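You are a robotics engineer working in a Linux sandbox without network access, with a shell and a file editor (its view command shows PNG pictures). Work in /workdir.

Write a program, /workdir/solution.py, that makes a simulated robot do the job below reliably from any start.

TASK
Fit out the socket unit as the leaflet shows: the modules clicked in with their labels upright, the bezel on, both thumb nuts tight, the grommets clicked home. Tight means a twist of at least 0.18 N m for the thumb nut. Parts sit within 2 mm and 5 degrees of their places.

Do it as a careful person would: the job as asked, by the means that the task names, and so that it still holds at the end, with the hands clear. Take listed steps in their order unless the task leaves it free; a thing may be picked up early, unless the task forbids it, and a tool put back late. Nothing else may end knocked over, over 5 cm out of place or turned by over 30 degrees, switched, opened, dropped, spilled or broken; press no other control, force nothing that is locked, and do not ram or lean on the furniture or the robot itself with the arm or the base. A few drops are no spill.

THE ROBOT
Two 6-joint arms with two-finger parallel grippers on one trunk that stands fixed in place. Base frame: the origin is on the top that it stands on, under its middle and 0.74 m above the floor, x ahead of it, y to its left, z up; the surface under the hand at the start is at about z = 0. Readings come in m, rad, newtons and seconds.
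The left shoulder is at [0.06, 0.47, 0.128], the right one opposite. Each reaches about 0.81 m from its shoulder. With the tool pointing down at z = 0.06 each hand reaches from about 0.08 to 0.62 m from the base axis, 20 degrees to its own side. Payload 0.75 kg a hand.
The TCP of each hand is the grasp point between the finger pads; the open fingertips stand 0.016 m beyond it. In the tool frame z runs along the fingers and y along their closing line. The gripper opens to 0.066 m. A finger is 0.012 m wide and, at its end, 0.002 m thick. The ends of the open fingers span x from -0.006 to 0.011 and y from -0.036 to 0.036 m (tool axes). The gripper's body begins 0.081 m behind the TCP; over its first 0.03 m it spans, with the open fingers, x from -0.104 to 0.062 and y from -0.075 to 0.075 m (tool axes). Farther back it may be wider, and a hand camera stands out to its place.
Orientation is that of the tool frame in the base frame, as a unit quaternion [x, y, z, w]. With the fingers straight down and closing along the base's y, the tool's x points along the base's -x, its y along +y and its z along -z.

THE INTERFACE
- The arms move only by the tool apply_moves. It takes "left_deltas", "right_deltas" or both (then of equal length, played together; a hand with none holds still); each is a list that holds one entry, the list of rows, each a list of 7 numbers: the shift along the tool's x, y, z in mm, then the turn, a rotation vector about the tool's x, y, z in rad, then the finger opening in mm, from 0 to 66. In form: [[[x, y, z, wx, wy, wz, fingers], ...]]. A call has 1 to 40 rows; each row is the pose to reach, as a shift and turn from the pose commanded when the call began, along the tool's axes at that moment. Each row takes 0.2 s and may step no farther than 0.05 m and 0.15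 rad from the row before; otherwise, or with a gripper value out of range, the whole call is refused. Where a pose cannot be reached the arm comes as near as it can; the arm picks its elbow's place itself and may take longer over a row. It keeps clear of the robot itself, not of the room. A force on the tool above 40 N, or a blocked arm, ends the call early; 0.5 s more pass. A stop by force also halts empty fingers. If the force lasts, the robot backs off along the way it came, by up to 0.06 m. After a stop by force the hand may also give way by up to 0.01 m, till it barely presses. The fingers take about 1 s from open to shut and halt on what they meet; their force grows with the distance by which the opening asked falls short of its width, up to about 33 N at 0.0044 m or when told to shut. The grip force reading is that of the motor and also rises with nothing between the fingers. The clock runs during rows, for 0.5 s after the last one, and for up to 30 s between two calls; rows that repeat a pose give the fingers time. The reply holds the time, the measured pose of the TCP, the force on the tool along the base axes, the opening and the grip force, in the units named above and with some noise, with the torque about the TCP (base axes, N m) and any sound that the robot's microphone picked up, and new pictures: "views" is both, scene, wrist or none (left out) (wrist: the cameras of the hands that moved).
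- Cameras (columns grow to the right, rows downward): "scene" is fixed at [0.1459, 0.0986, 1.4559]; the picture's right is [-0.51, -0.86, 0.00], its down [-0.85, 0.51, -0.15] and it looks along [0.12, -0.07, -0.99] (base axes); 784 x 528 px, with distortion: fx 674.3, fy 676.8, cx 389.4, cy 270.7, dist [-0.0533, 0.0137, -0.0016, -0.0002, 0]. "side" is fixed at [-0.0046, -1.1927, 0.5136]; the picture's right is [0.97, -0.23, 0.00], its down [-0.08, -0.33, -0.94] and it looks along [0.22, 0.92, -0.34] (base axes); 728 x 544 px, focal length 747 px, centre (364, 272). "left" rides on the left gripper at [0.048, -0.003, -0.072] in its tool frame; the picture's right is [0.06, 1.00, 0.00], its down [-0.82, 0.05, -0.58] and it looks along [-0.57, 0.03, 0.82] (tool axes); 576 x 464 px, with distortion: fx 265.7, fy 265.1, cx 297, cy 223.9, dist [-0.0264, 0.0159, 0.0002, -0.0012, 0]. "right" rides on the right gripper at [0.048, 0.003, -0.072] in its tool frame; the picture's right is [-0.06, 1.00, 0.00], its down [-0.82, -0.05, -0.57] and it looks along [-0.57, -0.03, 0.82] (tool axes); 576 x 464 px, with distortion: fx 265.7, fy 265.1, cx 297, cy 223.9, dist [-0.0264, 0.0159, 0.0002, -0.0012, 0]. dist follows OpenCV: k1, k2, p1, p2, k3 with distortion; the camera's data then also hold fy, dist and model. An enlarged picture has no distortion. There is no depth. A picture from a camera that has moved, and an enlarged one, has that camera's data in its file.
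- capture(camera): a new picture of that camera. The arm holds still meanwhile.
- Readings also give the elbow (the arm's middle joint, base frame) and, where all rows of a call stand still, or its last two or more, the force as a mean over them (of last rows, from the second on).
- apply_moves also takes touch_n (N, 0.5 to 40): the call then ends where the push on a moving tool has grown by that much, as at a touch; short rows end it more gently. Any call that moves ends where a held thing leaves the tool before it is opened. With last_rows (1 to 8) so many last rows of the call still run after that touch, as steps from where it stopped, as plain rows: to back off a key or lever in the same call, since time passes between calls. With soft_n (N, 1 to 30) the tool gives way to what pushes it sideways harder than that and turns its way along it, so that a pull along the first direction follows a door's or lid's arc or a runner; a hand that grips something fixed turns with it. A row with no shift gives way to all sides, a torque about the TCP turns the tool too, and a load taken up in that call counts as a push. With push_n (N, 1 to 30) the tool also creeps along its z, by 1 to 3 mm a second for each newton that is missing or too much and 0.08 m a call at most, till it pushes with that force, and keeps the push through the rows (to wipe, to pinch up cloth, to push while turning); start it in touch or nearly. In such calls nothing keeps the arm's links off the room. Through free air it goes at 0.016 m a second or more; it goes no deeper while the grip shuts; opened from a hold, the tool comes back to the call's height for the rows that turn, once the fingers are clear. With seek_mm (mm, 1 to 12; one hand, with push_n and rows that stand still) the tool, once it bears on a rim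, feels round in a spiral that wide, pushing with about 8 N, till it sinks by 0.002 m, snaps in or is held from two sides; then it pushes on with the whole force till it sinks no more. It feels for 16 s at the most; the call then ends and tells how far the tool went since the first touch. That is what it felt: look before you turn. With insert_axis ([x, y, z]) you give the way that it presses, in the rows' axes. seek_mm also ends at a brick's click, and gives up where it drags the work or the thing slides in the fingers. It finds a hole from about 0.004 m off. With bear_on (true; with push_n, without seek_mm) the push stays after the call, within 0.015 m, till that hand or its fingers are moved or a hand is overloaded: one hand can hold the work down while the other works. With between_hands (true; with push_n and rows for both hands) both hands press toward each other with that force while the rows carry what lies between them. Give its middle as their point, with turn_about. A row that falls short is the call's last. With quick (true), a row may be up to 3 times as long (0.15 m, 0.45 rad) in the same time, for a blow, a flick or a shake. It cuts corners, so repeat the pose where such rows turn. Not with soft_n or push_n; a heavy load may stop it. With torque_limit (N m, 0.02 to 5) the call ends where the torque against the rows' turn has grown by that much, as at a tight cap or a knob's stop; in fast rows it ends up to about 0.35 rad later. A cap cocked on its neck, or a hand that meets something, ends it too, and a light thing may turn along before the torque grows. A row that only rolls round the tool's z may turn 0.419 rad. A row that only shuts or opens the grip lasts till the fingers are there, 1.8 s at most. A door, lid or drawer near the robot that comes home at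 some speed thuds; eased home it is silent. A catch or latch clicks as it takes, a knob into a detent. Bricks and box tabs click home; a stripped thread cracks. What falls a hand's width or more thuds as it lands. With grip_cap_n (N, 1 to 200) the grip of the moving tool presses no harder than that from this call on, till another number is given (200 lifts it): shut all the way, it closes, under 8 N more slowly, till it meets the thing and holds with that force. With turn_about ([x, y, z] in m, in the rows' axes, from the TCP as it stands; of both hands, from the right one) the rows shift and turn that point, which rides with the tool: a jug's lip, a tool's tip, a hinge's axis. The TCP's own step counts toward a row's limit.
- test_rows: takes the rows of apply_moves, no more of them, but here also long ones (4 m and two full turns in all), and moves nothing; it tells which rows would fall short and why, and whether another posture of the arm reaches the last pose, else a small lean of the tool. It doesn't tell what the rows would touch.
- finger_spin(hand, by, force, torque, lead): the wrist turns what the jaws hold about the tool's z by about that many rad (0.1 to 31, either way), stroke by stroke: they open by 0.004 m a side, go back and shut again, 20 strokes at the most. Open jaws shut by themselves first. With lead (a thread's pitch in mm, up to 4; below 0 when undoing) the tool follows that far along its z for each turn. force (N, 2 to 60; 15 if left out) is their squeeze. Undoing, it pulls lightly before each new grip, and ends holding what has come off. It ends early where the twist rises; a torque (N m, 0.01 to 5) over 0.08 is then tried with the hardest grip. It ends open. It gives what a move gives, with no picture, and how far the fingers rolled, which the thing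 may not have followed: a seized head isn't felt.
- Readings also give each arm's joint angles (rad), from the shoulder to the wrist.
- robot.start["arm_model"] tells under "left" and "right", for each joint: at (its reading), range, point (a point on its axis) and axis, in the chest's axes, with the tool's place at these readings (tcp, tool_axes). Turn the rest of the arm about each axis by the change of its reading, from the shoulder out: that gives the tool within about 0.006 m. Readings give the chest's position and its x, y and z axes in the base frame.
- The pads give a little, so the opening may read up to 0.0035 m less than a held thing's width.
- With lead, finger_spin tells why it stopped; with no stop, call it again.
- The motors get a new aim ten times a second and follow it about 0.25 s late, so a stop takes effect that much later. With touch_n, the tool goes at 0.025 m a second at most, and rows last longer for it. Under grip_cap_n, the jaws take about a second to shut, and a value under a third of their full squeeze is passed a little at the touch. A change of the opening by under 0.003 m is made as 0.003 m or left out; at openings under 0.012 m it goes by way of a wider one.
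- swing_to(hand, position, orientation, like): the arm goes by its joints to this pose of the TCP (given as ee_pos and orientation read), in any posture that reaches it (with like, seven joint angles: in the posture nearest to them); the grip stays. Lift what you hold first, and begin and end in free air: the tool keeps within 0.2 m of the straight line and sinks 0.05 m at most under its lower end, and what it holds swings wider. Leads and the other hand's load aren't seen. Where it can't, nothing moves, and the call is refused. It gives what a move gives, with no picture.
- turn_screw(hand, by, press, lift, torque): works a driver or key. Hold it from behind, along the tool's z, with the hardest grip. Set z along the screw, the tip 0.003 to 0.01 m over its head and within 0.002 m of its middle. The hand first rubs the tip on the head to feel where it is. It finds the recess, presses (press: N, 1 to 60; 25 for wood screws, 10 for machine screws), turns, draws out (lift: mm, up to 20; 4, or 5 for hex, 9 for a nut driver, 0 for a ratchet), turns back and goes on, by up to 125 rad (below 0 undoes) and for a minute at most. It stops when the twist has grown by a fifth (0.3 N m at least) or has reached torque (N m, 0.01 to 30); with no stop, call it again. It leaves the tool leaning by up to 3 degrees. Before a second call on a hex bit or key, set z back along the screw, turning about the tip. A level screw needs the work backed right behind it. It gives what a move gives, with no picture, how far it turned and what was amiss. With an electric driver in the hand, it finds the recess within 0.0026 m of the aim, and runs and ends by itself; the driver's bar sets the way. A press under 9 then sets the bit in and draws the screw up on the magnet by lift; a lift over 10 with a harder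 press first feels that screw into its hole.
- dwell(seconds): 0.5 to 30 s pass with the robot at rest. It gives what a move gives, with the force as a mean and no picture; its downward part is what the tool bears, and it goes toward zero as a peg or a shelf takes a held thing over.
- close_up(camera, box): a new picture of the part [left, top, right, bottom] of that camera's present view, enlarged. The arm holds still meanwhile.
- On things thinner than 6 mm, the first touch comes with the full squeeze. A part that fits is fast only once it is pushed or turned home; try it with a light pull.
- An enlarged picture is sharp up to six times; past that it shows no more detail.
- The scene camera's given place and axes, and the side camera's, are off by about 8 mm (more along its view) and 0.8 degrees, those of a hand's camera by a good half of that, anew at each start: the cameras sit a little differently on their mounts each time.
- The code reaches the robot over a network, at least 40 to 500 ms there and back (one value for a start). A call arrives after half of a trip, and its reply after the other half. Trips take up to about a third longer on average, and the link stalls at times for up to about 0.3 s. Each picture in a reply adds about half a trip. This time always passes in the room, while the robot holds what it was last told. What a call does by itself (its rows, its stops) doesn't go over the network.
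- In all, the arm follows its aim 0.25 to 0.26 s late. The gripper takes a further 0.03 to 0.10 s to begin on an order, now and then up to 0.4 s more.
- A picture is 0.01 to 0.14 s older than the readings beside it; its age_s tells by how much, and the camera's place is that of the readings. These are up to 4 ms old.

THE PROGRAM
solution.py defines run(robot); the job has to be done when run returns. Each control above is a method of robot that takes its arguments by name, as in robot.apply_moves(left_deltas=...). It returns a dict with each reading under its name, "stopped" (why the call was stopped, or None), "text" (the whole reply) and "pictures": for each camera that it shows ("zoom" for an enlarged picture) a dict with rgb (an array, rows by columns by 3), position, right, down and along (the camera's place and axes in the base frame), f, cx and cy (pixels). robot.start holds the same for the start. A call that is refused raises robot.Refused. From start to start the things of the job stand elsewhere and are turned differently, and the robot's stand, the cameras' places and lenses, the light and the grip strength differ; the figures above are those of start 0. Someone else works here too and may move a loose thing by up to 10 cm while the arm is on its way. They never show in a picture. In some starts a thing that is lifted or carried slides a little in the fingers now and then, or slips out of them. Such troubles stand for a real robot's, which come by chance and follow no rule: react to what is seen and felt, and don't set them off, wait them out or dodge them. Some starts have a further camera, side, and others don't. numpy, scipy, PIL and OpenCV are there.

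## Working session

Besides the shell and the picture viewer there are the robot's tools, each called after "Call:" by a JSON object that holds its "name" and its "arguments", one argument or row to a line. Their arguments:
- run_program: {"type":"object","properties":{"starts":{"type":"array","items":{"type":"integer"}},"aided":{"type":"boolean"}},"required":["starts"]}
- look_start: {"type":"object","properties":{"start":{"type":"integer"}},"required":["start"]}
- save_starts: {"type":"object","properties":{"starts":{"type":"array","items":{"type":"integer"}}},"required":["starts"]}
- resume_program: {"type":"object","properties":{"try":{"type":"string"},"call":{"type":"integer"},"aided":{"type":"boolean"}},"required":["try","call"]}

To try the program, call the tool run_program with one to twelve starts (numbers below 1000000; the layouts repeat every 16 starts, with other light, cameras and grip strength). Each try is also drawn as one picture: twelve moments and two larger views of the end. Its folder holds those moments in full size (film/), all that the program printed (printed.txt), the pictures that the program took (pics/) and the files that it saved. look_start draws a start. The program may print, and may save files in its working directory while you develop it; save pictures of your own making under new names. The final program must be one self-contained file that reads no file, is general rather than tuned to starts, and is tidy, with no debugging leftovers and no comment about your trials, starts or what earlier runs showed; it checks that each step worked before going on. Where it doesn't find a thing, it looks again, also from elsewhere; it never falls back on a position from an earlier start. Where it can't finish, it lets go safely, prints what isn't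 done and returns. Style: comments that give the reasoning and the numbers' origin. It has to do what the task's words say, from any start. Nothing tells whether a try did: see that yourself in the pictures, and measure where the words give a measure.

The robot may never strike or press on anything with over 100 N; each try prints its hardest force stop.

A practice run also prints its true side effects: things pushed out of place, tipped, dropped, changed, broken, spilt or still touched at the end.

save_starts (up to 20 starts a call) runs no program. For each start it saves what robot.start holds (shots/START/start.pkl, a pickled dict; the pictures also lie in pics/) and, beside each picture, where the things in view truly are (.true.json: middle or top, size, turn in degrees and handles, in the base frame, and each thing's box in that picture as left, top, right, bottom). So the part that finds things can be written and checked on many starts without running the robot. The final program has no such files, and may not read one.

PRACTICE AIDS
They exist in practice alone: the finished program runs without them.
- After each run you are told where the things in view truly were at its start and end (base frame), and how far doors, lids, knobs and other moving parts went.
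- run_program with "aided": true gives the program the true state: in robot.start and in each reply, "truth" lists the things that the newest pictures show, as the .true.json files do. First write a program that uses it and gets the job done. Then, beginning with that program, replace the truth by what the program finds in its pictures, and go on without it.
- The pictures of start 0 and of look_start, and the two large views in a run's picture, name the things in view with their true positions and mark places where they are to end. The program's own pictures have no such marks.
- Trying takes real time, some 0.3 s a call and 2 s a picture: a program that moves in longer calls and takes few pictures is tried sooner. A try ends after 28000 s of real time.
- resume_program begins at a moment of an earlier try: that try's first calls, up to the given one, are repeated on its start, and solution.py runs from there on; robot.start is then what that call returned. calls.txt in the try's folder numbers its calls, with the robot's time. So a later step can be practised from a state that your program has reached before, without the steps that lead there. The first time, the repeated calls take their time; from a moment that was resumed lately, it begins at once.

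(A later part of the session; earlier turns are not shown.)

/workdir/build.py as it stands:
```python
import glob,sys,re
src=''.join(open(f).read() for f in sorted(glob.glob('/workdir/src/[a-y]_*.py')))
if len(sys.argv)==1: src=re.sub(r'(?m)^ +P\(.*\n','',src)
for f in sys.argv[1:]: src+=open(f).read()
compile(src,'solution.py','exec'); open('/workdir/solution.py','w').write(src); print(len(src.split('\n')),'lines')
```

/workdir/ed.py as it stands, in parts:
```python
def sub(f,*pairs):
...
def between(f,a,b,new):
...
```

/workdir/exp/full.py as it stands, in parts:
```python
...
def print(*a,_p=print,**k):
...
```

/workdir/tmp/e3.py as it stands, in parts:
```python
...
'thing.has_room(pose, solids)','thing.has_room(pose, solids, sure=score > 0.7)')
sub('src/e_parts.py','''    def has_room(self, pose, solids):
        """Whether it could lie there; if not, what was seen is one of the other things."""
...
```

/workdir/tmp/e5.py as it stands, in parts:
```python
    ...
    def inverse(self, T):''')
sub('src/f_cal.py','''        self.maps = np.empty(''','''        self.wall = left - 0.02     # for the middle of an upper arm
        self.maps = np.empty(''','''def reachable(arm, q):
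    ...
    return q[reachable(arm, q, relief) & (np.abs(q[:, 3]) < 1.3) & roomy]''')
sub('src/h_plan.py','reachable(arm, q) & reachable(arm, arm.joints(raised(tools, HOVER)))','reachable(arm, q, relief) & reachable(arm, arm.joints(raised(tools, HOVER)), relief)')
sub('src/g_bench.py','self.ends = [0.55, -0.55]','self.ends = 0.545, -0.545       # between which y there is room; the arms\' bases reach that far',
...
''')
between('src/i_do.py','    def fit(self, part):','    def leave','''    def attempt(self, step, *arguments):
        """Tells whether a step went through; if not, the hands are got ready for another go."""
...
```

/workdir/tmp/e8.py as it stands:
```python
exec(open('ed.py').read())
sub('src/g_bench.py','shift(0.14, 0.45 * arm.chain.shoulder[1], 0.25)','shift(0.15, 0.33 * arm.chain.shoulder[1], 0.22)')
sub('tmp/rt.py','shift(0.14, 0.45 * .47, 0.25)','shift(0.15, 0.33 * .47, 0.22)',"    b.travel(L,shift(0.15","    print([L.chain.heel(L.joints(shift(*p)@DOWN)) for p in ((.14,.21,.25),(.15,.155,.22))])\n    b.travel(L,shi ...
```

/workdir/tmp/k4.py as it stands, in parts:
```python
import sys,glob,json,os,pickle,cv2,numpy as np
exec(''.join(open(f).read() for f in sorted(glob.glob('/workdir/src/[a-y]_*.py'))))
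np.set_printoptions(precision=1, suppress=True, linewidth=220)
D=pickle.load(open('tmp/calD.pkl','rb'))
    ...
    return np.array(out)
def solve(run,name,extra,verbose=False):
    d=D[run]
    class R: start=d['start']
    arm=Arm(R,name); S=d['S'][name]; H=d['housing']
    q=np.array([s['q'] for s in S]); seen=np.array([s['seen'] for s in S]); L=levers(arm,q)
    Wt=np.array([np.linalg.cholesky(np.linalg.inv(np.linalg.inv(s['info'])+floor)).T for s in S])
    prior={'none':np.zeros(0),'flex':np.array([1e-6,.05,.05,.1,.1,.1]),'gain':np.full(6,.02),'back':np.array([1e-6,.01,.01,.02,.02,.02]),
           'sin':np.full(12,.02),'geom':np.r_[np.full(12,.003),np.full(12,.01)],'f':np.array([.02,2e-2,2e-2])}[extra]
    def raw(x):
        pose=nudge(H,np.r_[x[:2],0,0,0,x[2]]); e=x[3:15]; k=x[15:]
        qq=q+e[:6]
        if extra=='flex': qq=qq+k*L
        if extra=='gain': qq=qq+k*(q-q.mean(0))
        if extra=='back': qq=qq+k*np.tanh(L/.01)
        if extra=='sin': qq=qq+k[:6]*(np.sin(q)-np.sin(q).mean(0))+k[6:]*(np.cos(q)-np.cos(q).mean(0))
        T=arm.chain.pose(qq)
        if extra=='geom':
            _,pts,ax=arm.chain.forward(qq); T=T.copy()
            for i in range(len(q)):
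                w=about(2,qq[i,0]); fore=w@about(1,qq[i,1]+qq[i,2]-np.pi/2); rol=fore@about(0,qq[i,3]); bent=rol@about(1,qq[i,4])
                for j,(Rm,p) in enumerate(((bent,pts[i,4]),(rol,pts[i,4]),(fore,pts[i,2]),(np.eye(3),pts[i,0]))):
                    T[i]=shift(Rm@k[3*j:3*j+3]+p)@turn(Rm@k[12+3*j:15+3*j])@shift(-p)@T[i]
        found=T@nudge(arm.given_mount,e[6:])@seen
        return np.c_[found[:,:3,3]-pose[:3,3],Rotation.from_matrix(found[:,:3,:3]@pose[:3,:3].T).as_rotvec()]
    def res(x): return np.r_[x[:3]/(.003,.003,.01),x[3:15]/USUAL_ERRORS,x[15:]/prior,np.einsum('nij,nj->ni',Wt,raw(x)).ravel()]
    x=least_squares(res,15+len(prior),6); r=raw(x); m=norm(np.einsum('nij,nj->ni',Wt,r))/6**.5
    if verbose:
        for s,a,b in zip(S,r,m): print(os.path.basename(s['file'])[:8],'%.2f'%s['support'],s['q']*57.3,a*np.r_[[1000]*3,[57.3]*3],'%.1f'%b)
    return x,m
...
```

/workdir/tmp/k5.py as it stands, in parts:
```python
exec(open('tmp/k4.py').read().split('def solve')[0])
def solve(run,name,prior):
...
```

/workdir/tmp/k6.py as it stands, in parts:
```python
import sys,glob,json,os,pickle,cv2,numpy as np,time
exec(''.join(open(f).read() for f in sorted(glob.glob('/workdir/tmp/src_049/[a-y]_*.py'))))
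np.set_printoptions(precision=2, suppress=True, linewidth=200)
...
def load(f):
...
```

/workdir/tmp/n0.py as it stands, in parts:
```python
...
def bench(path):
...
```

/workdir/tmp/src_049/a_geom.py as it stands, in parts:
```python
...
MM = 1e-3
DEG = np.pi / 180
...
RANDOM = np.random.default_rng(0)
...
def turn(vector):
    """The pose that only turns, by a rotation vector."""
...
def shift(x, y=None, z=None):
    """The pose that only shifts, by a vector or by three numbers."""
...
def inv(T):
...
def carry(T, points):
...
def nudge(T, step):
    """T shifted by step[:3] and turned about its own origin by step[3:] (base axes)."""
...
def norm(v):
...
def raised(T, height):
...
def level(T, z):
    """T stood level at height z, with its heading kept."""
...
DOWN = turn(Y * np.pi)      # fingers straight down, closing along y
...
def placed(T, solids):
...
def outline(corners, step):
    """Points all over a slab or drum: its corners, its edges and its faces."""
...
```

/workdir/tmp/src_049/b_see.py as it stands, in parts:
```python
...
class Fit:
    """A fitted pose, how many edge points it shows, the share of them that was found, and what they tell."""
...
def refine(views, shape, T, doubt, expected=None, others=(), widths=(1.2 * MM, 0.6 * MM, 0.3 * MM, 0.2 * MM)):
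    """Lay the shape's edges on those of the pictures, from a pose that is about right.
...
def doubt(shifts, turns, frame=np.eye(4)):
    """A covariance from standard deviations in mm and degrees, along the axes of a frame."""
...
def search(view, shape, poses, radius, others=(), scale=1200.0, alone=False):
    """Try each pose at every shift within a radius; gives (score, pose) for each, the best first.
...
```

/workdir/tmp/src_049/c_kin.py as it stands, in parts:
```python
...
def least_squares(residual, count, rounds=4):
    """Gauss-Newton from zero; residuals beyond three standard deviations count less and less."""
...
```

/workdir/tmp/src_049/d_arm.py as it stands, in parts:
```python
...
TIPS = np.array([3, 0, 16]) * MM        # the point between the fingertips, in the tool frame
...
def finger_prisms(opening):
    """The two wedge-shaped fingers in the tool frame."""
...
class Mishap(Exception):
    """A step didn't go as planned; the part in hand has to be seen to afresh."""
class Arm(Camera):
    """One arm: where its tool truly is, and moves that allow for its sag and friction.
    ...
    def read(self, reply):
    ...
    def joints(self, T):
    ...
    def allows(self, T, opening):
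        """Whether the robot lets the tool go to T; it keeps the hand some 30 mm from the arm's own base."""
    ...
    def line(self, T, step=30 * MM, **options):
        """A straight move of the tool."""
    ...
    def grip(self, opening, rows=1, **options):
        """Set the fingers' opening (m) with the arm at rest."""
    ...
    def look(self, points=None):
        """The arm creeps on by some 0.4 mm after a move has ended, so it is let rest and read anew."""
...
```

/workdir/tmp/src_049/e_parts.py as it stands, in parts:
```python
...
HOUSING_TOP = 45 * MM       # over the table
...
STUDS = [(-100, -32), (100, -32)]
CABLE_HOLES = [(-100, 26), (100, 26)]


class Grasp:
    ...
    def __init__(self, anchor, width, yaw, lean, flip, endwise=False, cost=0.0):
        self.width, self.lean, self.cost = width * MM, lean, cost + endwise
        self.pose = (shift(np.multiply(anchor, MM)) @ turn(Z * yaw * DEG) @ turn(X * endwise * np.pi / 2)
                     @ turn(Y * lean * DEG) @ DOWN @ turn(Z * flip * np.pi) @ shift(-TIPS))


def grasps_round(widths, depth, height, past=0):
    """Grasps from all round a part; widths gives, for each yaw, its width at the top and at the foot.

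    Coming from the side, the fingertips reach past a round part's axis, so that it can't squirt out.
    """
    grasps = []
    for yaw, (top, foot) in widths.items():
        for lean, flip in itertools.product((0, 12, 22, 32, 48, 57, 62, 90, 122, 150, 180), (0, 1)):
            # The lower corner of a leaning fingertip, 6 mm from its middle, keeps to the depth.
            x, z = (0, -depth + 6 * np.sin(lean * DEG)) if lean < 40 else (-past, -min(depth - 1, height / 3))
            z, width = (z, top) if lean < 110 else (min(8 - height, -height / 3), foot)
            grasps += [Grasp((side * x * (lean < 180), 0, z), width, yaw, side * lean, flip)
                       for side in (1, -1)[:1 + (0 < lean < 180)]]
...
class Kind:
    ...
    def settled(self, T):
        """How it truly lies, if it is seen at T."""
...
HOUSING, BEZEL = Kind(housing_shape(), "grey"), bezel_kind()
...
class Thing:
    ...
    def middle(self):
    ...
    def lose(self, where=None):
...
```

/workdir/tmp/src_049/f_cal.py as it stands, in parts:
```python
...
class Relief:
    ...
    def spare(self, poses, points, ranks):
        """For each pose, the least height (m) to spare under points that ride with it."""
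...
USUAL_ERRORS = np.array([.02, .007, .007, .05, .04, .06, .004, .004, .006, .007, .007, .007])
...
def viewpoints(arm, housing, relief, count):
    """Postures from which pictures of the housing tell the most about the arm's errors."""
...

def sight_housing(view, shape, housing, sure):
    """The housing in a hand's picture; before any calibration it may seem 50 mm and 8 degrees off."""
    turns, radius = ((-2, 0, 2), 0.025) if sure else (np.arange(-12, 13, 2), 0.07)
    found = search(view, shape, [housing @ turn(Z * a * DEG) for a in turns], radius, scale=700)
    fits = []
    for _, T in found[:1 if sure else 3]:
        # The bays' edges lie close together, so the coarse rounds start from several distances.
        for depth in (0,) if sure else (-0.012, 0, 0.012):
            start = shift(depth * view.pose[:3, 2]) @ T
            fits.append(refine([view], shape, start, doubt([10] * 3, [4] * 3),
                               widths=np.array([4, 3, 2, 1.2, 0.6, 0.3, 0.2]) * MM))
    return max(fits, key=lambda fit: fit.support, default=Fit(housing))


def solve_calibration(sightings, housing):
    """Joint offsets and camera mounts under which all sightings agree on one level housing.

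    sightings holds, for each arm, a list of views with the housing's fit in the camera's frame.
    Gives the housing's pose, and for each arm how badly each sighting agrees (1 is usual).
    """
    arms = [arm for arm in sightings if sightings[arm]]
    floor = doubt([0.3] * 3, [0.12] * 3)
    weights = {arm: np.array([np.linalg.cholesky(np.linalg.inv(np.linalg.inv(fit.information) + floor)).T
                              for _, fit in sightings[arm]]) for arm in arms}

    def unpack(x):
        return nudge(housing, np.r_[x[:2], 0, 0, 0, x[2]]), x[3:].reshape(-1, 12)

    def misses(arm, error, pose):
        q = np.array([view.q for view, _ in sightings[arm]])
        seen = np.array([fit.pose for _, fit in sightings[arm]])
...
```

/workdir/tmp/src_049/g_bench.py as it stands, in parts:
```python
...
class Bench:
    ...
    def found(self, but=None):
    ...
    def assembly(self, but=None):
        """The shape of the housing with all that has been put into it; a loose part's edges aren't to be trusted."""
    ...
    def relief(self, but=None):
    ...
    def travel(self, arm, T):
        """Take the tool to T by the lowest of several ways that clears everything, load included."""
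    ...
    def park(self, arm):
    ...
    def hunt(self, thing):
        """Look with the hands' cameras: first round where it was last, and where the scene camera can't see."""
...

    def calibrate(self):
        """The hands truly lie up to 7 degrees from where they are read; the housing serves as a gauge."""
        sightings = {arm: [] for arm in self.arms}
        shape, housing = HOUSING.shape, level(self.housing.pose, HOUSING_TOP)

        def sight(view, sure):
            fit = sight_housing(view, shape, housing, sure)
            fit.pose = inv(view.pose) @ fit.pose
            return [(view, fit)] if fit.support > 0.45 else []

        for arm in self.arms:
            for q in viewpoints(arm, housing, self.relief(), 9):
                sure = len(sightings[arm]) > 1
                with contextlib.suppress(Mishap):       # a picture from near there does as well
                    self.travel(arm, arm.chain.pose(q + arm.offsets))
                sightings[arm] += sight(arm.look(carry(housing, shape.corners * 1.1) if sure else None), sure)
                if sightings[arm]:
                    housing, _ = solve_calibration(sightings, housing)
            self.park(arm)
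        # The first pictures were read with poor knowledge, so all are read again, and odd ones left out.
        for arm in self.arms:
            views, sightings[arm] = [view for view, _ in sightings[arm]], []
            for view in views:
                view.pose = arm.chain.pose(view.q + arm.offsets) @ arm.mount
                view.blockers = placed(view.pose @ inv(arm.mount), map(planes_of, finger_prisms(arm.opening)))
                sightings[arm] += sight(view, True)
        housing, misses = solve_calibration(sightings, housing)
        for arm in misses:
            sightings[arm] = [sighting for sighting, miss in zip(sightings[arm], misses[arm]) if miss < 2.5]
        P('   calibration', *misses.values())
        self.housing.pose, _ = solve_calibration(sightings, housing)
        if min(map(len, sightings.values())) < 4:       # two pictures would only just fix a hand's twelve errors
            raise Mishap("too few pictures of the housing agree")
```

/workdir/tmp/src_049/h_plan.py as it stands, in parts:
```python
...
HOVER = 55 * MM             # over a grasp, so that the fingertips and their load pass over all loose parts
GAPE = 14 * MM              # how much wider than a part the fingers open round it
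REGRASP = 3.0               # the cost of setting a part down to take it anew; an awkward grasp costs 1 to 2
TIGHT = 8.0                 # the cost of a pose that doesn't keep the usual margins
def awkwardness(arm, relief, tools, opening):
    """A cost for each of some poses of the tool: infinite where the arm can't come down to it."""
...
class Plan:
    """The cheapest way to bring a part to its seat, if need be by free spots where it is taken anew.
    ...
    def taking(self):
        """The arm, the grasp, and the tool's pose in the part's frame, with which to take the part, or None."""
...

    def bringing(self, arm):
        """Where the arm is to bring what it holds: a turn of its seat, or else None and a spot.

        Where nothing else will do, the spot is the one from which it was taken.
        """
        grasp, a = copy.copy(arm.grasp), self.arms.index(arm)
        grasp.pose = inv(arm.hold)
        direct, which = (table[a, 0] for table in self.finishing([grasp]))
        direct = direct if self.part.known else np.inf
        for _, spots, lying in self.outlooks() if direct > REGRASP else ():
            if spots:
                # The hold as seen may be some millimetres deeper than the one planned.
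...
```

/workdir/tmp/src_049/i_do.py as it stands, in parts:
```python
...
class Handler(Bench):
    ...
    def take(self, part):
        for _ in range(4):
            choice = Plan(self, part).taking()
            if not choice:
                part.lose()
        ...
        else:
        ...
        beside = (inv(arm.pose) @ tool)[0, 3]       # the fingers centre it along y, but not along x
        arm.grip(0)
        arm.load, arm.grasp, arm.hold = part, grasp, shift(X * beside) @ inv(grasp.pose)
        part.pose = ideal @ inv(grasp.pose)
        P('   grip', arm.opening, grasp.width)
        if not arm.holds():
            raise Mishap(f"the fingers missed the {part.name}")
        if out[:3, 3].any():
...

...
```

```bash
cd /workdir && cat > tmp/k8.py <<'E'
exec(open('tmp/k4.py').read().split('def solve')[0].replace('/workdir/src/','/workdir/tmp/src_049/'))
def solve(run,name,tilt,kp,leave=None,k0=0):
    d=D[run]
    class R: start=d['start']
    arm=Arm(R,name); S=d['S'][name][:9]; H=d['housing']
    floor=doubt([0.3]*3,[tilt,tilt,.12])
    q=np.array([s['q'] for s in S]); seen=np.array([s['seen'] for s in S])
    Wt=np.array([np.linalg.cholesky(np.linalg.inv(np.linalg.inv(s['info'])+floor)).T for s in S])
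    use=np.arange(len(S))!=leave
    def raw(x):
        pose=nudge(H,np.r_[x[:2],0,0,0,x[2]]); e=x[3:15]
        cam=arm.chain.pose(q+e[:6])@nudge(arm.given_mount,e[6:]); found=cam@seen
        sight=cam[:,:3,3]-pose[:3,3]; sight/=norm(sight)[:,None]
        return np.c_[found[:,:3,3]-pose[:3,3],Rotation.from_matrix(found[:,:3,:3]@pose[:3,:3].T).as_rotvec()-(k0+x[15])*np.cross(Z,sight)]
    def res(x): return np.r_[x[:3]/(.02,.02,.03),x[3:15]/USUAL_ERRORS,x[15]/kp,np.einsum('nij,nj->ni',Wt,raw(x))[use].ravel()]
    x=least_squares(res,16,6); r=raw(x); m=norm(np.einsum('nij,nj->ni',Wt,r))/6**.5
    return x,m,r
np.set_printoptions(precision=2)
for tilt,kp in((.12,1e-7),(.3,1e-7),(.6,1e-7),(.12,.05),(.3,.05),(.6,.05)):
    M=[];K=[];E=[];Xs=[];HH=[]
    for run in D:
        hs=[]
        for name in('left','right'):
            x,m,r=solve(run,name,tilt,kp); M+=list(m); K.append(x[15]); Xs.append(x[3:15]); hs.append(x[:3])
            for j in (1,4,7): E.append(solve(run,name,tilt,kp,j)[2][j])
        HH.append(hs[0]-hs[1])
    E=np.array(E)*np.r_[[1000]*3,[57.3]*3]
    print(tilt,kp,'miss med %.2f >2.5: %.3f'%(np.median(M),np.mean(np.array(M)>2.5)),'k %.1f +- %.1f'%(np.mean(K)*1000,np.std(K)*1000),'LOO',np.median(np.abs(E),0)*1.48,'L-R',np.mean(HH,0)*1000,np.std(HH,0)*1000)
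    print('     ',np.mean(Xs,0)*1000,np.std(Xs,0)*1000,flush=True)
E
timeout 560 python tmp/k8.py
```

```text
0.12 1e-07 miss med 1.15 >2.5: 0.062 k 0.0 +- 0.0 LOO [0.39 0.37 0.75 0.25 0.63 0.12] L-R [-1.69  2.08  5.28] [7.89 4.25 9.29]
      [  1.57   1.6   -0.83 -13.11   0.73 -10.89   0.32   0.07  -0.26  -0.09   0.27  -0.14] [ 9.65  4.76  4.96 51.76 27.76 50.67  3.74  2.58  5.89  5.09  4.34  0.68]
0.3 1e-07 miss med 0.89 >2.5: 0.006 k 0.0 +- 0.0 LOO [0.39 0.39 0.76 0.24 0.63 0.12] L-R [-1.59  2.24  6.21] [ 7.96  4.27 10.3 ]
      [  1.61   1.52  -0.78 -13.08   0.79 -10.62   0.38   0.07  -0.24  -0.09   0.02  -0.14] [ 8.92  4.72  4.93 51.63 27.72 50.38  3.73  2.58  5.86  5.11  4.31  0.67]
0.6 1e-07 miss med 0.73 >2.5: 0.003 k 0.0 +- 0.0 LOO [0.41 0.4  0.74 0.26 0.62 0.12] L-R [-1.57  2.35  6.6 ] [ 8.06  4.28 10.98]
      [  1.59   1.57  -0.78 -13.05   0.89 -10.37   0.41   0.09  -0.25   0.    -0.14  -0.14] [ 8.61  4.74  4.92 51.56 27.71 50.21  3.72  2.58  5.84  5.1   4.29  0.67]
0.12 0.05 miss med 1.04 >2.5: 0.026 k 8.8 +- 5.7 LOO [0.42 0.39 0.77 0.31 0.45 0.13] L-R [-1.38  1.79  6.45] [8.11 4.15 9.39]
      [  1.87   1.3   -0.86 -13.07   0.46 -10.97   0.26   0.06  -0.16  -0.15   0.52  -0.14] [ 9.34  4.69  4.99 51.67 27.77 50.61  3.76  2.6   5.9   5.15  4.47  0.68]
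0.3 0.05 miss med 0.83 >2.5: 0.003 k 9.6 +- 5.8 LOO [0.38 0.4  0.77 0.34 0.45 0.12] L-R [-1.5   2.12  6.67] [ 8.06  4.24 10.33]
      [  1.68   1.44  -0.81 -13.06   0.7  -10.64   0.34   0.07  -0.21  -0.07   0.17  -0.14] [ 8.79  4.7   4.94 51.59 27.73 50.36  3.73  2.59  5.86  5.12  4.33  0.67]
0.6 0.05 miss med 0.71 >2.5: 0.003 k 9.9 +- 5.9 LOO [0.41 0.4  0.75 0.35 0.45 0.12] L-R [-1.55  2.31  6.73] [ 8.09  4.27 11.  ]
      [  1.6    1.55  -0.8  -13.05   0.87 -10.37   0.4    0.09  -0.25   0.02  -0.08  -0.14] [ 8.58  4.73  4.92 51.55 27.71 50.21  3.72  2.59  5.84  5.1   4.29  0.67]
```

```bash
cd /workdir && cat > tmp/e9.py <<'E'
exec(open('ed.py').read())
between('src/f_cal.py','def sight_housing(','def solve_calibration(','''def sight_housing(arm, view, housing, sure):
    """The housing in a hand's picture, as a fit in the camera's frame, or None.

    Before any calibration it may seem 50 mm and 12 degrees off, so it is then looked for as it
    would seem under many different errors of the joints. A false fit has a support of up to 0.52.
    """
    if sure:
        guesses = [housing @ turn(Z * a * DEG) for a in (-2, 0, 2)]
    else:
        tools = arm.chain.pose(view.q + arm.offsets + RANDOM.normal(0, 1.3 * USUAL_ERRORS[:6], (150, 6)))
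        guesses = [housing, *(view.pose @ inv(T @ arm.mount) @ housing for T in tools)]
    fits = [refine([view], HOUSING.shape, T, doubt([10] * 3, [4] * 3), widths=np.array([4, 3, 2, 1.2, .6, .3, .2]) * MM)
            for _, T in search(view, HOUSING.shape, guesses, 0.03, scale=700)[:1 if sure else 8]]
    fit = max(fits, key=lambda fit: fit.support, default=Fit(housing))
    fit.pose = inv(view.pose) @ fit.pose
    return fit if fit.support > (0.45 if sure else 0.55) else None


''')
sub('src/f_cal.py','''    floor = doubt([0.3] * 3, [0.12] * 3)
''','''    floor = doubt([0.3] * 3, [0.5, 0.5, 0.12])      # bevels make it seem to tilt towards the camera
''')
between('src/g_bench.py','    def calibrate(self):','        housing, misses = solve_calibration','''    def calibrate(self):
        """The hands truly lie up to 10 degrees from where they are read; the housing serves as a gauge."""
        sightings, views = {arm: [] for arm in self.arms}, []
        housing = level(self.housing.pose, HOUSING_TOP)

        def sight(arm, view, sure):
            fit = sight_housing(arm, view, housing, sure)
            sightings[arm] += [(view, fit)] if fit else []

        for arm in self.arms:
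            arm.offsets, arm.mount = np.zeros(6), arm.given_mount
            for q in viewpoints(arm, housing, self.relief(), 9):
                sure = len(sightings[arm]) > 1
                with contextlib.suppress(Mishap):       # a picture from near there does as well
                    self.travel(arm, arm.chain.pose(q + arm.offsets))
                views.append((arm, arm.look(carry(housing, HOUSING.shape.corners * 1.1) if sure else None)))
                sight(*views[-1], sure)
                if sightings[arm]:
                    housing, _ = solve_calibration(sightings, housing)
            self.park(arm)
        # The first pictures were read with poor knowledge, so all are read again, and odd ones left out.
        sightings = {arm: [] for arm in self.arms}
        for arm, view in views:
            view.pose = arm.chain.pose(view.q + arm.offsets) @ arm.mount
            view.blockers = placed(view.pose @ inv(arm.mount), map(planes_of, finger_prisms(arm.opening)))
            sight(arm, view, True)
''')
E
python tmp/e9.py; sed -n '/def calibrate/,$p' src/g_bench.py; cat ed.py
```

```text
    def calibrate(self):
        """The hands truly lie up to 10 degrees from where they are read; the housing serves as a gauge."""
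        sightings, views = {arm: [] for arm in self.arms}, []
        housing = level(self.housing.pose, HOUSING_TOP)

        def sight(arm, view, sure):
            fit = sight_housing(arm, view, housing, sure)
            sightings[arm] += [(view, fit)] if fit else []

        for arm in self.arms:
            arm.offsets, arm.mount = np.zeros(6), arm.given_mount
            for q in viewpoints(arm, housing, self.relief(), 9):
                sure = len(sightings[arm]) > 1
                with contextlib.suppress(Mishap):       # a picture from near there does as well
                    self.travel(arm, arm.chain.pose(q + arm.offsets))
                views.append((arm, arm.look(carry(housing, HOUSING.shape.corners * 1.1) if sure else None)))
                sight(*views[-1], sure)
                if sightings[arm]:
                    housing, _ = solve_calibration(sightings, housing)
            self.park(arm)
        # The first pictures were read with poor knowledge, so all are read again, and odd ones left out.
        sightings = {arm: [] for arm in self.arms}
        for arm, view in views:
            view.pose = arm.chain.pose(view.q + arm.offsets) @ arm.mount
            view.blockers = placed(view.pose @ inv(arm.mount), map(planes_of, finger_prisms(arm.opening)))
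            sight(arm, view, True)
        housing, misses = solve_calibration(sightings, housing)
        for arm in misses:
            sightings[arm] = [sighting for sighting, miss in zip(sightings[arm], misses[arm]) if miss < 2.5]
        P('   calibration', *misses.values())
        self.housing.pose, _ = solve_calibration(sightings, housing)
        if min(map(len, sightings.values())) < 4:       # two pictures would only just fix a hand's twelve errors
            raise Mishap("too few pictures of the housing agree")
def sub(f,*pairs):
    s=open(f).read()
    for a,b in zip(pairs[::2],pairs[1::2]):
        assert a in s,(f,a); s=s.replace(a,b)
    open(f,'w').write(s)
def between(f,a,b,new):
    s=open(f).read(); i=s.index(a); j=s.index(b,i) if b else len(s); open(f,'w').write(s[:i]+new+s[j:])
```

```bash
cd /workdir && cat > tmp/e10.py <<'E'
exec(open('ed.py').read())
sub('src/e_parts.py','''                     @ turn(Y * lean * DEG) @ DOWN @ turn(Z * flip * np.pi) @ shift(-TIPS))

''','''                     @ turn(Y * lean * DEG) @ DOWN @ turn(Z * flip * np.pi) @ shift(-TIPS))
        self.drag = None        # for a makeshift grasp, the shift by which it is to drag the part

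    def skewed(self, same):
        """A makeshift: this grasp, turned and set off at random by no more than still pinches the part."""
        angles = RANDOM.uniform(-1, 1, 3) * (12, 12, 28) * DEG
        offset = RANDOM.uniform((-8, 0, 0), (8, 0, 8)) * MM
        other, roll = copy.copy(self), abs(angles[2])
        other.pose = same @ self.pose @ shift(TIPS + offset) @ turn(angles) @ shift(-TIPS)
        # Across a slanting part, the 12 mm wide fingers have to open wider; 4 mm a side is all that is added.
        other.width = round(self.width / np.cos(roll) + 12 * MM * np.tan(roll) + 8 * MM - GAPE, 3)
        other.cost += 2 * norm(angles * (1, 0, 1)) + 50 * abs(offset[0])
        return other

''',
'''CABLE_HOLES = [(-100, 26), (100, 26)]
''','''CABLE_HOLES = [(-100, 26), (100, 26)]
GAPE = 14 * MM              # how much wider than a part the fingers open round it
''')
sub('src/h_plan.py','''GAPE = 14 * MM              # how much wider than a part the fingers open round it
''','',
'''    def bringing(self, arm):''','''    def dragging(self):
        """Likewise for a part that is hemmed in: a makeshift grasp, and a free lane of 60 mm to drag it along."""
        kind, pose = self.kind, self.kind.settled(self.part.pose)
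        body = np.vstack([outline(prism, 8 * MM) for prism in kind.shape.prisms])
        lanes = [np.array([shift(length * np.cos(a), length * np.sin(a), 0) for length in (0.02, 0.04, 0.06)])
                 for a in np.arange(24) * np.pi / 12]
        lanes = [lane for lane in lanes if self.relief.spare(raised(lane @ pose, 4 * MM), body, 0).min() > 0]
        if kind is BEZEL or not lanes:
            return None
        after = self.costs([lane[-1] @ pose for lane in lanes], kind.grasps, kind.same)[0].min(axis=(1, 2))
        near = [(grasp, same) for grasp in kind.grasps for same in kind.same
                if abs((pose @ same @ grasp.pose)[2, 1]) < 0.4 and (pose @ same @ grasp.pose)[2, 2] < -0.3]
        grasps = [grasp.skewed(same) for grasp, same in near * (12000 // max(len(near), 1))]
        # A grasp counts for more if it still has room when the part turns out to lie 2 mm elsewhere.
        poses = [shift(2 * MM * way) @ pose for way in (0 * X, X, -X, Y, -Y)]
        costs = self.costs(poses, grasps, [np.eye(4)], GAPE, 0.45)[0]
        total = costs[0] + np.minimum(costs[1:], 2 * TIGHT).mean(axis=0)
        for a, g in zip(*np.unravel_index(np.argsort(total, axis=None)[:40], total.shape)):
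            arm, grasp, tool = self.arms[a], grasps[g], pose @ grasps[g].pose
            ways = after + [awkwardness(arm, self.relief, lane @ tool, grasp.width + GAPE).mean() for lane in lanes]
            if total[a, g] + ways.min() < np.inf and arm.allows(tool, grasp.width + GAPE):
                grasp.drag = lanes[ways.argmin()][-1]
                return arm, grasp, grasp.pose
        return None

    def bringing(self, arm):''')
sub('src/i_do.py','''            choice = Plan(self, part).taking()
''','''            # A makeshift needs the part's place from a hand's camera, as hunt() gives it.
            plan = Plan(self, part)
            choice = plan.taking() or (not part.watched and plan.dragging())
''',
'''        arm.grip(0)
        arm.load, arm.grasp, arm.hold =''','''        arm.grip(0)
        if grasp.drag is not None:
            part.lose(carry(grasp.drag, part.middle()))
            arm.line(raised(grasp.drag @ tool, 2 * MM), step=8 * MM, free=False)
            raise Mishap(f"the {part.name} had to be dragged into the open")
        arm.load, arm.grasp, arm.hold =''')
E
python tmp/e10.py; cat > tmp/n5.py <<'E'
exec(open('tmp/n0.py').read())
S=pickle.load(open('tmp/stuck0.pkl','rb'))+pickle.load(open('tmp/stuck1.pkl','rb'))
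S.append(('runs/048_start110/state_s.pkl',1,shift(.578,.257,.039)@turn(Z*-45*DEG),np.inf))
for f,i,pose,c in S:
    if c<np.inf: continue
    b=bench(f); p=b.parts[i]; p.pose=pose
    for q in b.parts[:i]: q.lift=0.; q.fitted=True
    b.housing.shape=b.assembly(); pl=Plan(b,p); pose=p.kind.settled(pose); t=time.time()
    ch=pl.dragging(); dt=time.time()-t
    print(f[5:18],p.name[:14],p.middle()[:2]*1000,'%.1f s'%dt,ch and (ch[0].name,'%.1f'%ch[1].cost,ch[1].width,ch[1].drag[:2,3]*1000,(pose@ch[2])[:3,2],awkwardness(ch[0],pl.relief,(pose@ch[2])[None],ch[1].width+GAPE)),flush=True)
E
timeout 550 python tmp/n5.py
```

```text
048_start111/ first thumb nu [ 478.63 -230.87] 0.8 s ('right', '0.8', np.float64(0.024), array([-60.,   0.]), array([ 0.17,  0.18, -0.97]), array([9.34]))
048_start111/ second thumb n [ 75.5  -21.03] 1.0 s None
048_start113/ yellow network [ 522.38 -462.09] 0.8 s ('right', '0.4', np.float64(0.036), array([-51.96,  30.  ]), array([ 0.42, -0.11, -0.9 ]), array([0.33]))
048_start113/ yellow network [ 525.21 -500.23] 0.7 s ('right', '0.4', np.float64(0.036), array([-57.96,  15.53]), array([ 0.38, -0.21, -0.9 ]), array([0.39]))
048_start113/ yellow network [ 526.8 -440.9] 0.7 s ('right', '0.1', np.float64(0.036), array([-57.96,  15.53]), array([ 0.39, -0.11, -0.91]), array([0.29]))
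048_start113/ yellow network [ 520.87 -481.74] 0.7 s ('right', '0.5', np.float64(0.042), array([-60.,   0.]), array([ 0.24,  0.01, -0.97]), array([0.02]))
048_start113/ yellow network [ 521.89 -497.25] 0.7 s ('right', '0.1', np.float64(0.036), array([-51.96,  30.  ]), array([ 0.4 , -0.11, -0.91]), array([0.64]))
048_start113/ yellow network [ 517.9  -457.91] 0.7 s ('right', '0.4', np.float64(0.04), array([-57.96, -15.53]), array([ 0.24, -0.06, -0.97]), array([0.09]))
048_start113/ yellow network [ 525.82 -452.47] 0.7 s ('right', '0.4', np.float64(0.036), array([-57.96,  15.53]), array([ 0.41, -0.08, -0.91]), array([0.28]))
048_start113/ yellow network [ 531.87 -510.61] 0.7 s ('right', '0.4', np.float64(0.036), array([-60.,   0.]), array([ 0.41, -0.1 , -0.91]), array([0.34]))
048_start113/ yellow network [ 521.72 -479.69] 0.7 s ('right', '0.6', np.float64(0.04), array([-60.,   0.]), array([ 0.26,  0.04, -0.96]), array([0.02]))
048_start113/ yellow network [ 532.59 -518.92] 0.8 s ('right', '0.2', np.float64(0.036), array([-60.,   0.]), array([ 0.43, -0.13, -0.89]), array([0.54]))
048_start113/ yellow network [ 517.21 -451.89] 0.9 s ('right', '0.2', np.float64(0.036), array([-57.96,  15.53]), array([ 0.39, -0.07, -0.92]), array([0.26]))
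048_start113/ yellow network [ 518.6  -453.49] 0.8 s ('right', '0.4', np.float64(0.039), array([-57.96, -15.53]), array([ 0.2 , -0.02, -0.98]), array([0.01]))
047_start101/ blue network m [ 555.86 -302.22] 0.9 s ('right', '0.7', np.float64(0.043), array([ 0., 60.]), array([ 0.13, -0.23, -0.96]), array([0.08]))
048_start110/ second mains m [589.77 249.3 ] 1.1 s ('left', '0.9', np.float64(0.046), array([-57.96, -15.53]), array([ 0.1 , -0.04, -0.99]), array([8.55]))
048_start110/ second mains m [545.31 265.11] 0.8 s ('left', '1.3', np.float64(0.051), array([-60.,   0.]), array([ 0.43,  0.13, -0.89]), array([0.18]))
048_start110/ second mains m [579.15 263.52] 1.2 s ('left', '1.0', np.float64(0.05), array([-60.,   0.]), array([ 0.22,  0.2 , -0.95]), array([9.41]))
048_start110/ second mains m [588.06 250.58] 1.3 s ('left', '1.0', np.float64(0.046), array([-57.96,  15.53]), array([ 0.13,  0.  , -0.99]), array([8.55]))
048_start110/ second mains m [572.95 261.97] 1.3 s ('left', '1.3', np.float64(0.051), array([-60.,   0.]), array([ 0.4 ,  0.14, -0.91]), array([0.96]))
048_start112/ first grommet [581.75 275.38] 1.3 s ('left', '0.6', np.float64(0.028), array([-57.96, -15.53]), array([ 0.46,  0.14, -0.88]), array([9.47]))
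048_start104/ laptop module [ 528.75 -256.24] 1.4 s ('right', '0.7', np.float64(0.038), array([-42.43, -42.43]), array([ 0.39, -0.11, -0.92]), array([0.13]))
048_start104/ laptop module [ 442.13 -170.84] 1.4 s ('right', '1.0', np.float64(0.041), array([-57.96,  15.53]), array([ 0.45,  0.07, -0.89]), array([0.45]))
048_start104/ laptop module [ 534.08 -250.38] 1.3 s ('right', '0.4', np.float64(0.037), array([-42.43, -42.43]), array([ 0.45, -0.04, -0.89]), array([0.27]))
048_start106/ video module [486.72 277.1 ] 0.9 s ('left', '0.2', np.float64(0.039), array([-60.,   0.]), array([ 0.05,  0.22, -0.97]), array([9.41]))
048_start110/ second mains m [578. 257.] 0.7 s ('left', '1.2', np.float64(0.049), array([-60.,   0.]), array([ 0.3 ,  0.07, -0.95]), array([0.9]))
```

```bash
cd /workdir && cat > tmp/e11.py <<'E'
exec(open('ed.py').read())
sub('src/h_plan.py','''        if kind is BEZEL or not lanes:
            return None
        after = self.costs([lane[-1] @ pose for lane in lanes], kind.grasps, kind.same)[0].min(axis=(1, 2))
        near = [(grasp, same) for grasp in kind.grasps for same in kind.same
                if abs((pose @ same @ grasp.pose)[2, 1]) < 0.4 and (pose @ same @ grasp.pose)[2, 2] < -0.3]
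        grasps = [grasp.skewed(same) for grasp, same in near * (12000 // max(len(near), 1))]
''','''        near = [(grasp, same) for grasp in kind.grasps for same in kind.same
                if abs((pose @ same @ grasp.pose)[2, 1]) < 0.4 and (pose @ same @ grasp.pose)[2, 2] < -0.3]
        if kind is BEZEL or not lanes or not near:
            return None
        after = self.costs([lane[-1] @ pose for lane in lanes], kind.grasps, kind.same)[0].min(axis=(1, 2))
        grasps = [grasp.skewed(same) for grasp, same in near * (12000 // len(near))]
''')
E
python tmp/e11.py; python build.py exp/devkit.py exp/full.py; cat exp/drop.py
```

```text
2401 lines
import random as _r
DROP=dict(count=None,done=set(),part=None)
_rows=Arm.play_rows
def play_rows(a,rows,aim,**o):
    moving=np.abs(np.array(rows)[:,:3]).max()>8 and not o
    if a.load and moving and a.asked==0:
        if DROP['part'] is not a.grasp:
            DROP['part']=a.grasp; DROP['count']=_r.choice([0,1,1,1,1,1,2,2,3]) if a.load.name not in DROP['done'] and _r.random()<.75 else None
        if DROP['count'] is not None:
            DROP['count']-=1
            if DROP['count']<0:
                DROP['count']=None; DROP['done'].add(a.load.name); n=_r.randrange(max(1,len(rows)-4),len(rows)+1) if _r.random()<.4 else _r.randrange(1,len(rows)+1)
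                w=min(66,a.opening/MM+7); R=[[float(v) for v in (*r,0 if k<n-2 else w)] for k,r in enumerate(rows[:n])]; R.append(R[-1])
                r=a.robot.apply_moves(**{a.name+'_deltas':[R]}); a.read(r)
                a.read(a.robot.apply_moves(**{a.name+'_deltas':[[[0,0,0,0,0,0,0]]]})); a.lose_aim()
                P('DROPPED',a.load.name,n,len(rows),carry(a.pose,TIPS)*1000,'call',len(a.robot.log))
                raise Mishap('dropped')
    return _rows(a,rows,aim,**o)
Arm.play_rows=play_rows
_release=Handler.release
def release(b,arm,gape): _release(b,arm,gape); DROP['part']=None
Handler.release=release
def run(robot):
    watchdog(6500); robot=Spy(robot); DBG['quiet']=DBG['loud']=True; _r.seed(int(robot.start['left_ee_pos'][0]*1e4)+SEED)
    try:
        b=Fitter(robot); b.survey(); res=[]
        for p in b.parts:
            if time.time()-robot.t0>4800: break
            n=len(robot.log); b.fit(p); DROP['part']=None; res.append('%s%s%d'%('D' if p.name in DROP['done'] else '-','+' if p.fitted else 'FAIL',len(robot.log)-n))
            if not p.fitted:
                b.leave()
                if p is b.bezel: break
        b.leave(); DBG['quiet']=False; sys.stdout.write(' '.join(res)+'\n')
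    finally: pickle.dump(robot.log,open('log.pkl','wb'))
def print(*a,**k):
    if 'file' in k: return __builtins__['print'](*a,**k) if isinstance(__builtins__,dict) else __builtins__.print(*a,**k)
    P(*a)
SEED=0
```

Call:
{"name": "run_program", "arguments": {
  "starts": [117,126]
}}

```text
start 117: the program ran to its end; ended at 1872 s after 1177 calls; force stops 0; side effects: none; picture: runs/051_start117/film.png
truly, at the start (base frame, m): socket unit housing middle [0.171, -0.148, 0.033], turned 85.0 degrees; bezel middle [0.456, -0.051, 0.019], turned -89.0 degrees; mains socket module middle [0.462, 0.365, 0.02], turned 78.0 degrees; mains socket module middle [0.227, 0.238, 0.02], turned -173.0 degrees; switch module middle [0.207, 0.084, 0.02], turned -44.0 degrees; charging module middle [0.301, -0.266, 0.011], turned 26.0 degrees; laptop module middle [0.174, -0.351, 0.011], turned -137.0 degrees; video module middle [0.451, 0.183, 0.011], turned 171.0 degrees; network module middle [0.55, -0.228, 0.011], turned -53.0 degrees; network module middle [0.318, -0.156, 0.011], turned -144.0 degrees; audio module middle [0.309, -0.021, 0.011], turned 100.0 degrees; thumb nut middle [0.353, -0.42, 0.007], turned -24.0 degrees; cable grommet middle [0.316, 0.04, 0.014], turned 52.0 degrees; thumb nut middle [0.51, -0.307, 0.007], turned -19.0 degrees; cable grommet middle [0.294, 0.125, 0.014], turned -3.0 degrees; bezel rest middle [0.456, -0.051, 0.007], turned -89.0 degrees
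truly, at the end (base frame, m): socket unit housing middle [0.169, -0.15, 0.033], turned 84.0 degrees; bezel middle [0.169, -0.149, 0.05], turned 84.0 degrees; mains socket module middle [0.145, -0.147, 0.035], turned -96.0 degrees; mains socket module middle [0.14, -0.193, 0.035], turned 84.0 degrees; switch module middle [0.15, -0.102, 0.035], turned 84.0 degrees; charging module middle [0.186, -0.21, 0.035], turned 84.0 degrees; laptop module middle [0.188, -0.187, 0.035], turned 84.0 degrees; video module middle [0.191, -0.164, 0.035], turned 84.0 degrees; network module middle [0.193, -0.141, 0.035], turned 84.0 degrees; network module middle [0.196, -0.118, 0.035], turned 84.0 degrees; audio module middle [0.198, -0.095, 0.035], turned 84.0 degrees; thumb nut middle [0.189, -0.253, 0.061], turned -45.0 degrees; cable grommet middle [0.153, -0.048, 0.049], turned 9.0 degrees; thumb nut middle [0.21, -0.054, 0.061], turned -90.0 degrees; cable grommet middle [0.132, -0.247, 0.049], turned -6.0 degrees
Trying anew: the right arm fell short of its goal.
The socket unit is fitted out.

start 126: the program ran to its end; ended at 2636 s after 1452 calls; force stops 2, the hardest at 40 N; side effects: none; picture: runs/051_start126/film.png
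truly, at the start (base frame, m): socket unit housing middle [0.129, 0.07, 0.033], turned -90.0 degrees; bezel middle [0.336, -0.047, 0.019], turned -92.0 degrees; mains socket module middle [0.52, 0.244, 0.02], turned -46.0 degrees; mains socket module middle [0.255, 0.374, 0.02], turned 8.0 degrees; switch module middle [0.364, 0.201, 0.02], turned -3.0 degrees; charging module middle [0.131, -0.199, 0.011], turned -126.0 degrees; laptop module middle [0.452, -0.187, 0.011], turned -170.0 degrees; video module middle [0.435, 0.225, 0.011], turned -162.0 degrees; network module middle [0.35, -0.241, 0.011], turned 132.0 degrees; network module middle [0.235, -0.228, 0.011], turned 13.0 degrees; audio module middle [0.307, -0.328, 0.011], turned -43.0 degrees; thumb nut middle [0.138, -0.335, 0.007], turned -106.0 degrees; cable grommet middle [0.253, 0.153, 0.014], turned -54.0 degrees; thumb nut middle [0.092, -0.105, 0.007], turned -128.0 degrees; cable grommet middle [0.251, 0.226, 0.014], turned -101.0 degrees; bezel rest middle [0.336, -0.047, 0.007], turned -92.0 degrees
truly, at the end (base frame, m): socket unit housing middle [0.129, 0.07, 0.033], turned -90.0 degrees; bezel middle [0.129, 0.071, 0.05], turned -91.0 degrees; mains socket module middle [0.153, 0.07, 0.035], turned -90.0 degrees; mains socket module middle [0.153, 0.116, 0.035], turned -90.0 degrees; switch module middle [0.152, 0.024, 0.035], turned -91.0 degrees; charging module middle [0.106, 0.127, 0.035], turned -90.0 degrees; laptop module middle [0.106, 0.104, 0.035], turned -90.0 degrees; video module middle [0.106, 0.081, 0.035], turned -90.0 degrees; network module middle [0.106, 0.058, 0.035], turned -90.0 degrees; network module middle [0.106, 0.035, 0.035], turned -90.0 degrees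; audio module middle [0.105, 0.012, 0.035], turned -90.0 degrees; thumb nut middle [0.099, 0.17, 0.061], turned -168.0 degrees; cable grommet middle [0.154, -0.03, 0.049], turned -104.0 degrees; thumb nut middle [0.098, -0.03, 0.061], turned -129.0 degrees; cable grommet middle [0.156, 0.17, 0.049], turned -110.0 degrees
Trying anew: the fingers missed the charging module.
Trying anew: the right arm fell short of its goal.
The socket unit is fitted out.
```

```bash
cd /workdir; grep -v "track\|sight\|inspect\|lower\|lined\|press\|stroke" runs/051_start126/out.txt | sed -n 1,60p | cut -c1-170; grep -h calibration runs/051_start117/out.txt; grep -n "Trying\|^==" runs/051_start126/out.txt | cut -c1-120
```

```text
   calibration [0.84 0.7  1.09 0.76 1.63 1.09 0.74 0.92 1.13] [1.14 0.91 1.04 0.75 1.25 1.1  1.65 1.35 1.15]
    1 survey housing 0.81 [21.04  1.81  3.58  0.22 -0.02  0.26]
    2 lying first mains module 0.74 [244.   372.    19.46]
    3 lying first mains module 0.47 [243.8  369.63  22.  ]
    4 lying first mains module 0.47 [243.95 369.78  21.75]
    5 lying second mains module 0.75 [507.52 241.74  19.47]
    6 lying second mains module 0.50 [505.59 240.2   21.95]
    7 lying second mains module 0.51 [505.66 240.29  21.73]
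    8 lying second mains module 0.47 [519.67 251.1   19.5 ]
    9 lying switch module 0.68 [352.75 199.73  19.44]
    10 lying switch module 0.49 [354.33 201.14  19.47]
    11 lying charging module 0.64 [ 120.96 -199.54   10.51]
    12 lying laptop module 0.70 [ 440.07 -187.13   10.44]
    13 lying video module 0.71 [423.58 222.87  10.45]
    14 lying blue network module 0.69 [ 338.39 -241.02   10.5 ]
    15 lying blue network module 0.46 [ 325.56 -243.53   21.8 ]
    16 lying yellow network module 0.70 [ 224.31 -227.87   10.49]
    17 lying audio module 0.78 [ 296.16 -327.68   10.47]
    18 lying audio module 0.51 [ 298.38 -313.94   21.81]
    19 lying audio module 0.49 [ 300.52 -331.26   19.48]
    20 lying first thumb nut 0.73 [ 127.42 -334.89    7.  ]
    21 lying second thumb nut 0.70 [  81.51 -106.06    7.  ]
    22 lying first grommet 0.76 [239.83 224.26  13.99]
    23 lying first grommet 0.65 [242.77 229.19  14.01]
    24 lying second grommet 0.72 [242.58 152.02  14.  ]
    25 lying second grommet 0.66 [245.56 155.76  14.  ]
== survey call 104 t=257 wall=119 cpu=33 [] 4
    26 measure first mains module 0.78 [ 3.05  0.45 -0.46 -0.35 -0.29  0.04]
   face first mains module 3.8911 5.1584
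   grip 0.0439 0.0448
first mains module left 1 0 None
    28 measure_housing housing 0.70 [0.46 0.41 0.72 0.1  0.15 0.  ]
   in 13.2707
    34 measure_housing housing 0.72 [-0.91 -0.66  0.09  0.32 -0.38 -0.17]
    35 proud 0.52 [ 0.73  0.73 11.14  4.97 -0.42  0.4 ]
    36 proud 0.78 [ 0.49  0.57  7.41 -0.    0.32 -0.13]
    37 proud 0.78 [ 0.49  0.57  1.94  0.01  0.33 -0.13]
    38 proud 0.78 [ 0.49  0.58 -3.54  0.03  0.33 -0.13]
    39 proud 0.78 [ 0.49  0.58 -9.02  0.04  0.33 -0.13]
    40 proud 0.30 [-1.39  0.99 -2.96  0.29 -1.88  0.1 ]
   proud [ 0.52 11.14  0.78 12.91  0.78 12.94  0.78 12.96  0.78 12.98  0.3  24.54]
== first mains module True call 156 t=363 wall=150 cpu=36
    41 measure second mains module 0.75 [ 3.48 -1.6  -0.93 -0.02 -0.01  0.34]
   face second mains module 3.9117 5.1696
   grip 0.0444 0.0453
second mains module left 40 0 None
    43 measure_housing housing 0.71 [-0.68  0.58 -0.48 -0.69  0.28 -0.26]
   seek [ 0.17  0.75 17.08] [ 0.7 -6.3  0.8] stops so far: 1, the hardest at 40 N
   in 14.2007
    49 measure_housing housing 0.74 [ 0.43 -0.85  0.27  0.13  0.37  0.34]
    50 proud 0.49 [-0.71  0.58 12.02  0.91  3.72  0.41]
    51 proud 0.73 [-0.63  0.39  8.37 -0.25 -0.37  0.03]
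    52 proud 0.73 [-0.64  0.39  2.89 -0.26 -0.35  0.03]
    53 proud 0.73 [-0.64  0.39 -2.59 -0.24 -0.34  0.03]
    54 proud 0.73 [-0.65  0.39 -8.06 -0.24 -0.33  0.03]
    55 proud 0.42 [-0.63  1.2  -7.6   0.85 -4.61  0.76]
   proud [ 0.49 12.02  0.73 13.87  0.73 13.89  0.73 13.91  0.73 13.94  0.42 19.9 ]
== second mains module True call 201 t=437 wall=181 cpu=40
    56 measure switch module 0.75 [ 2.71 -0.66 -1.41 -0.22  0.21  0.13]
   face switch module 0.0 1.0
   calibration [1.47 2.22 1.99 2.42 2.13 1.19 1.23 2.51 1.14] [1.52 1.49 0.76 2.19 1.65 1.44 1.57 1.33 1.25]
27:== survey call 104 t=257 wall=119 cpu=33 [] 4
58:== first mains module True call 156 t=363 wall=150 cpu=36
90:== second mains module True call 201 t=437 wall=181 cpu=40
120:== switch module True call 250 t=512 wall=216 cpu=43
125:Trying anew: the fingers missed the charging module.
172:== charging module True call 363 t=738 wall=316 cpu=58
218:== laptop module True call 456 t=913 wall=391 cpu=68
263:== video module True call 544 t=1063 wall=458 cpu=78
301:== blue network module True call 620 t=1219 wall=517 cpu=83
340:== yellow network module True call 705 t=1393 wall=593 cpu=89
379:== audio module True call 780 t=1542 wall=660 cpu=97
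396:Trying anew: the right arm fell short of its goal.
409:== bezel True call 834 t=1642 wall=701 cpu=102
452:== first thumb nut True call 966 t=1908 wall=838 cpu=106
551:== second thumb nut True call 1363 t=2472 wall=1160 cpu=111
578:== first grommet True call 1406 t=2546 wall=1197 cpu=116
605:== second grommet True call 1450 t=2625 wall=1236 cpu=120
```

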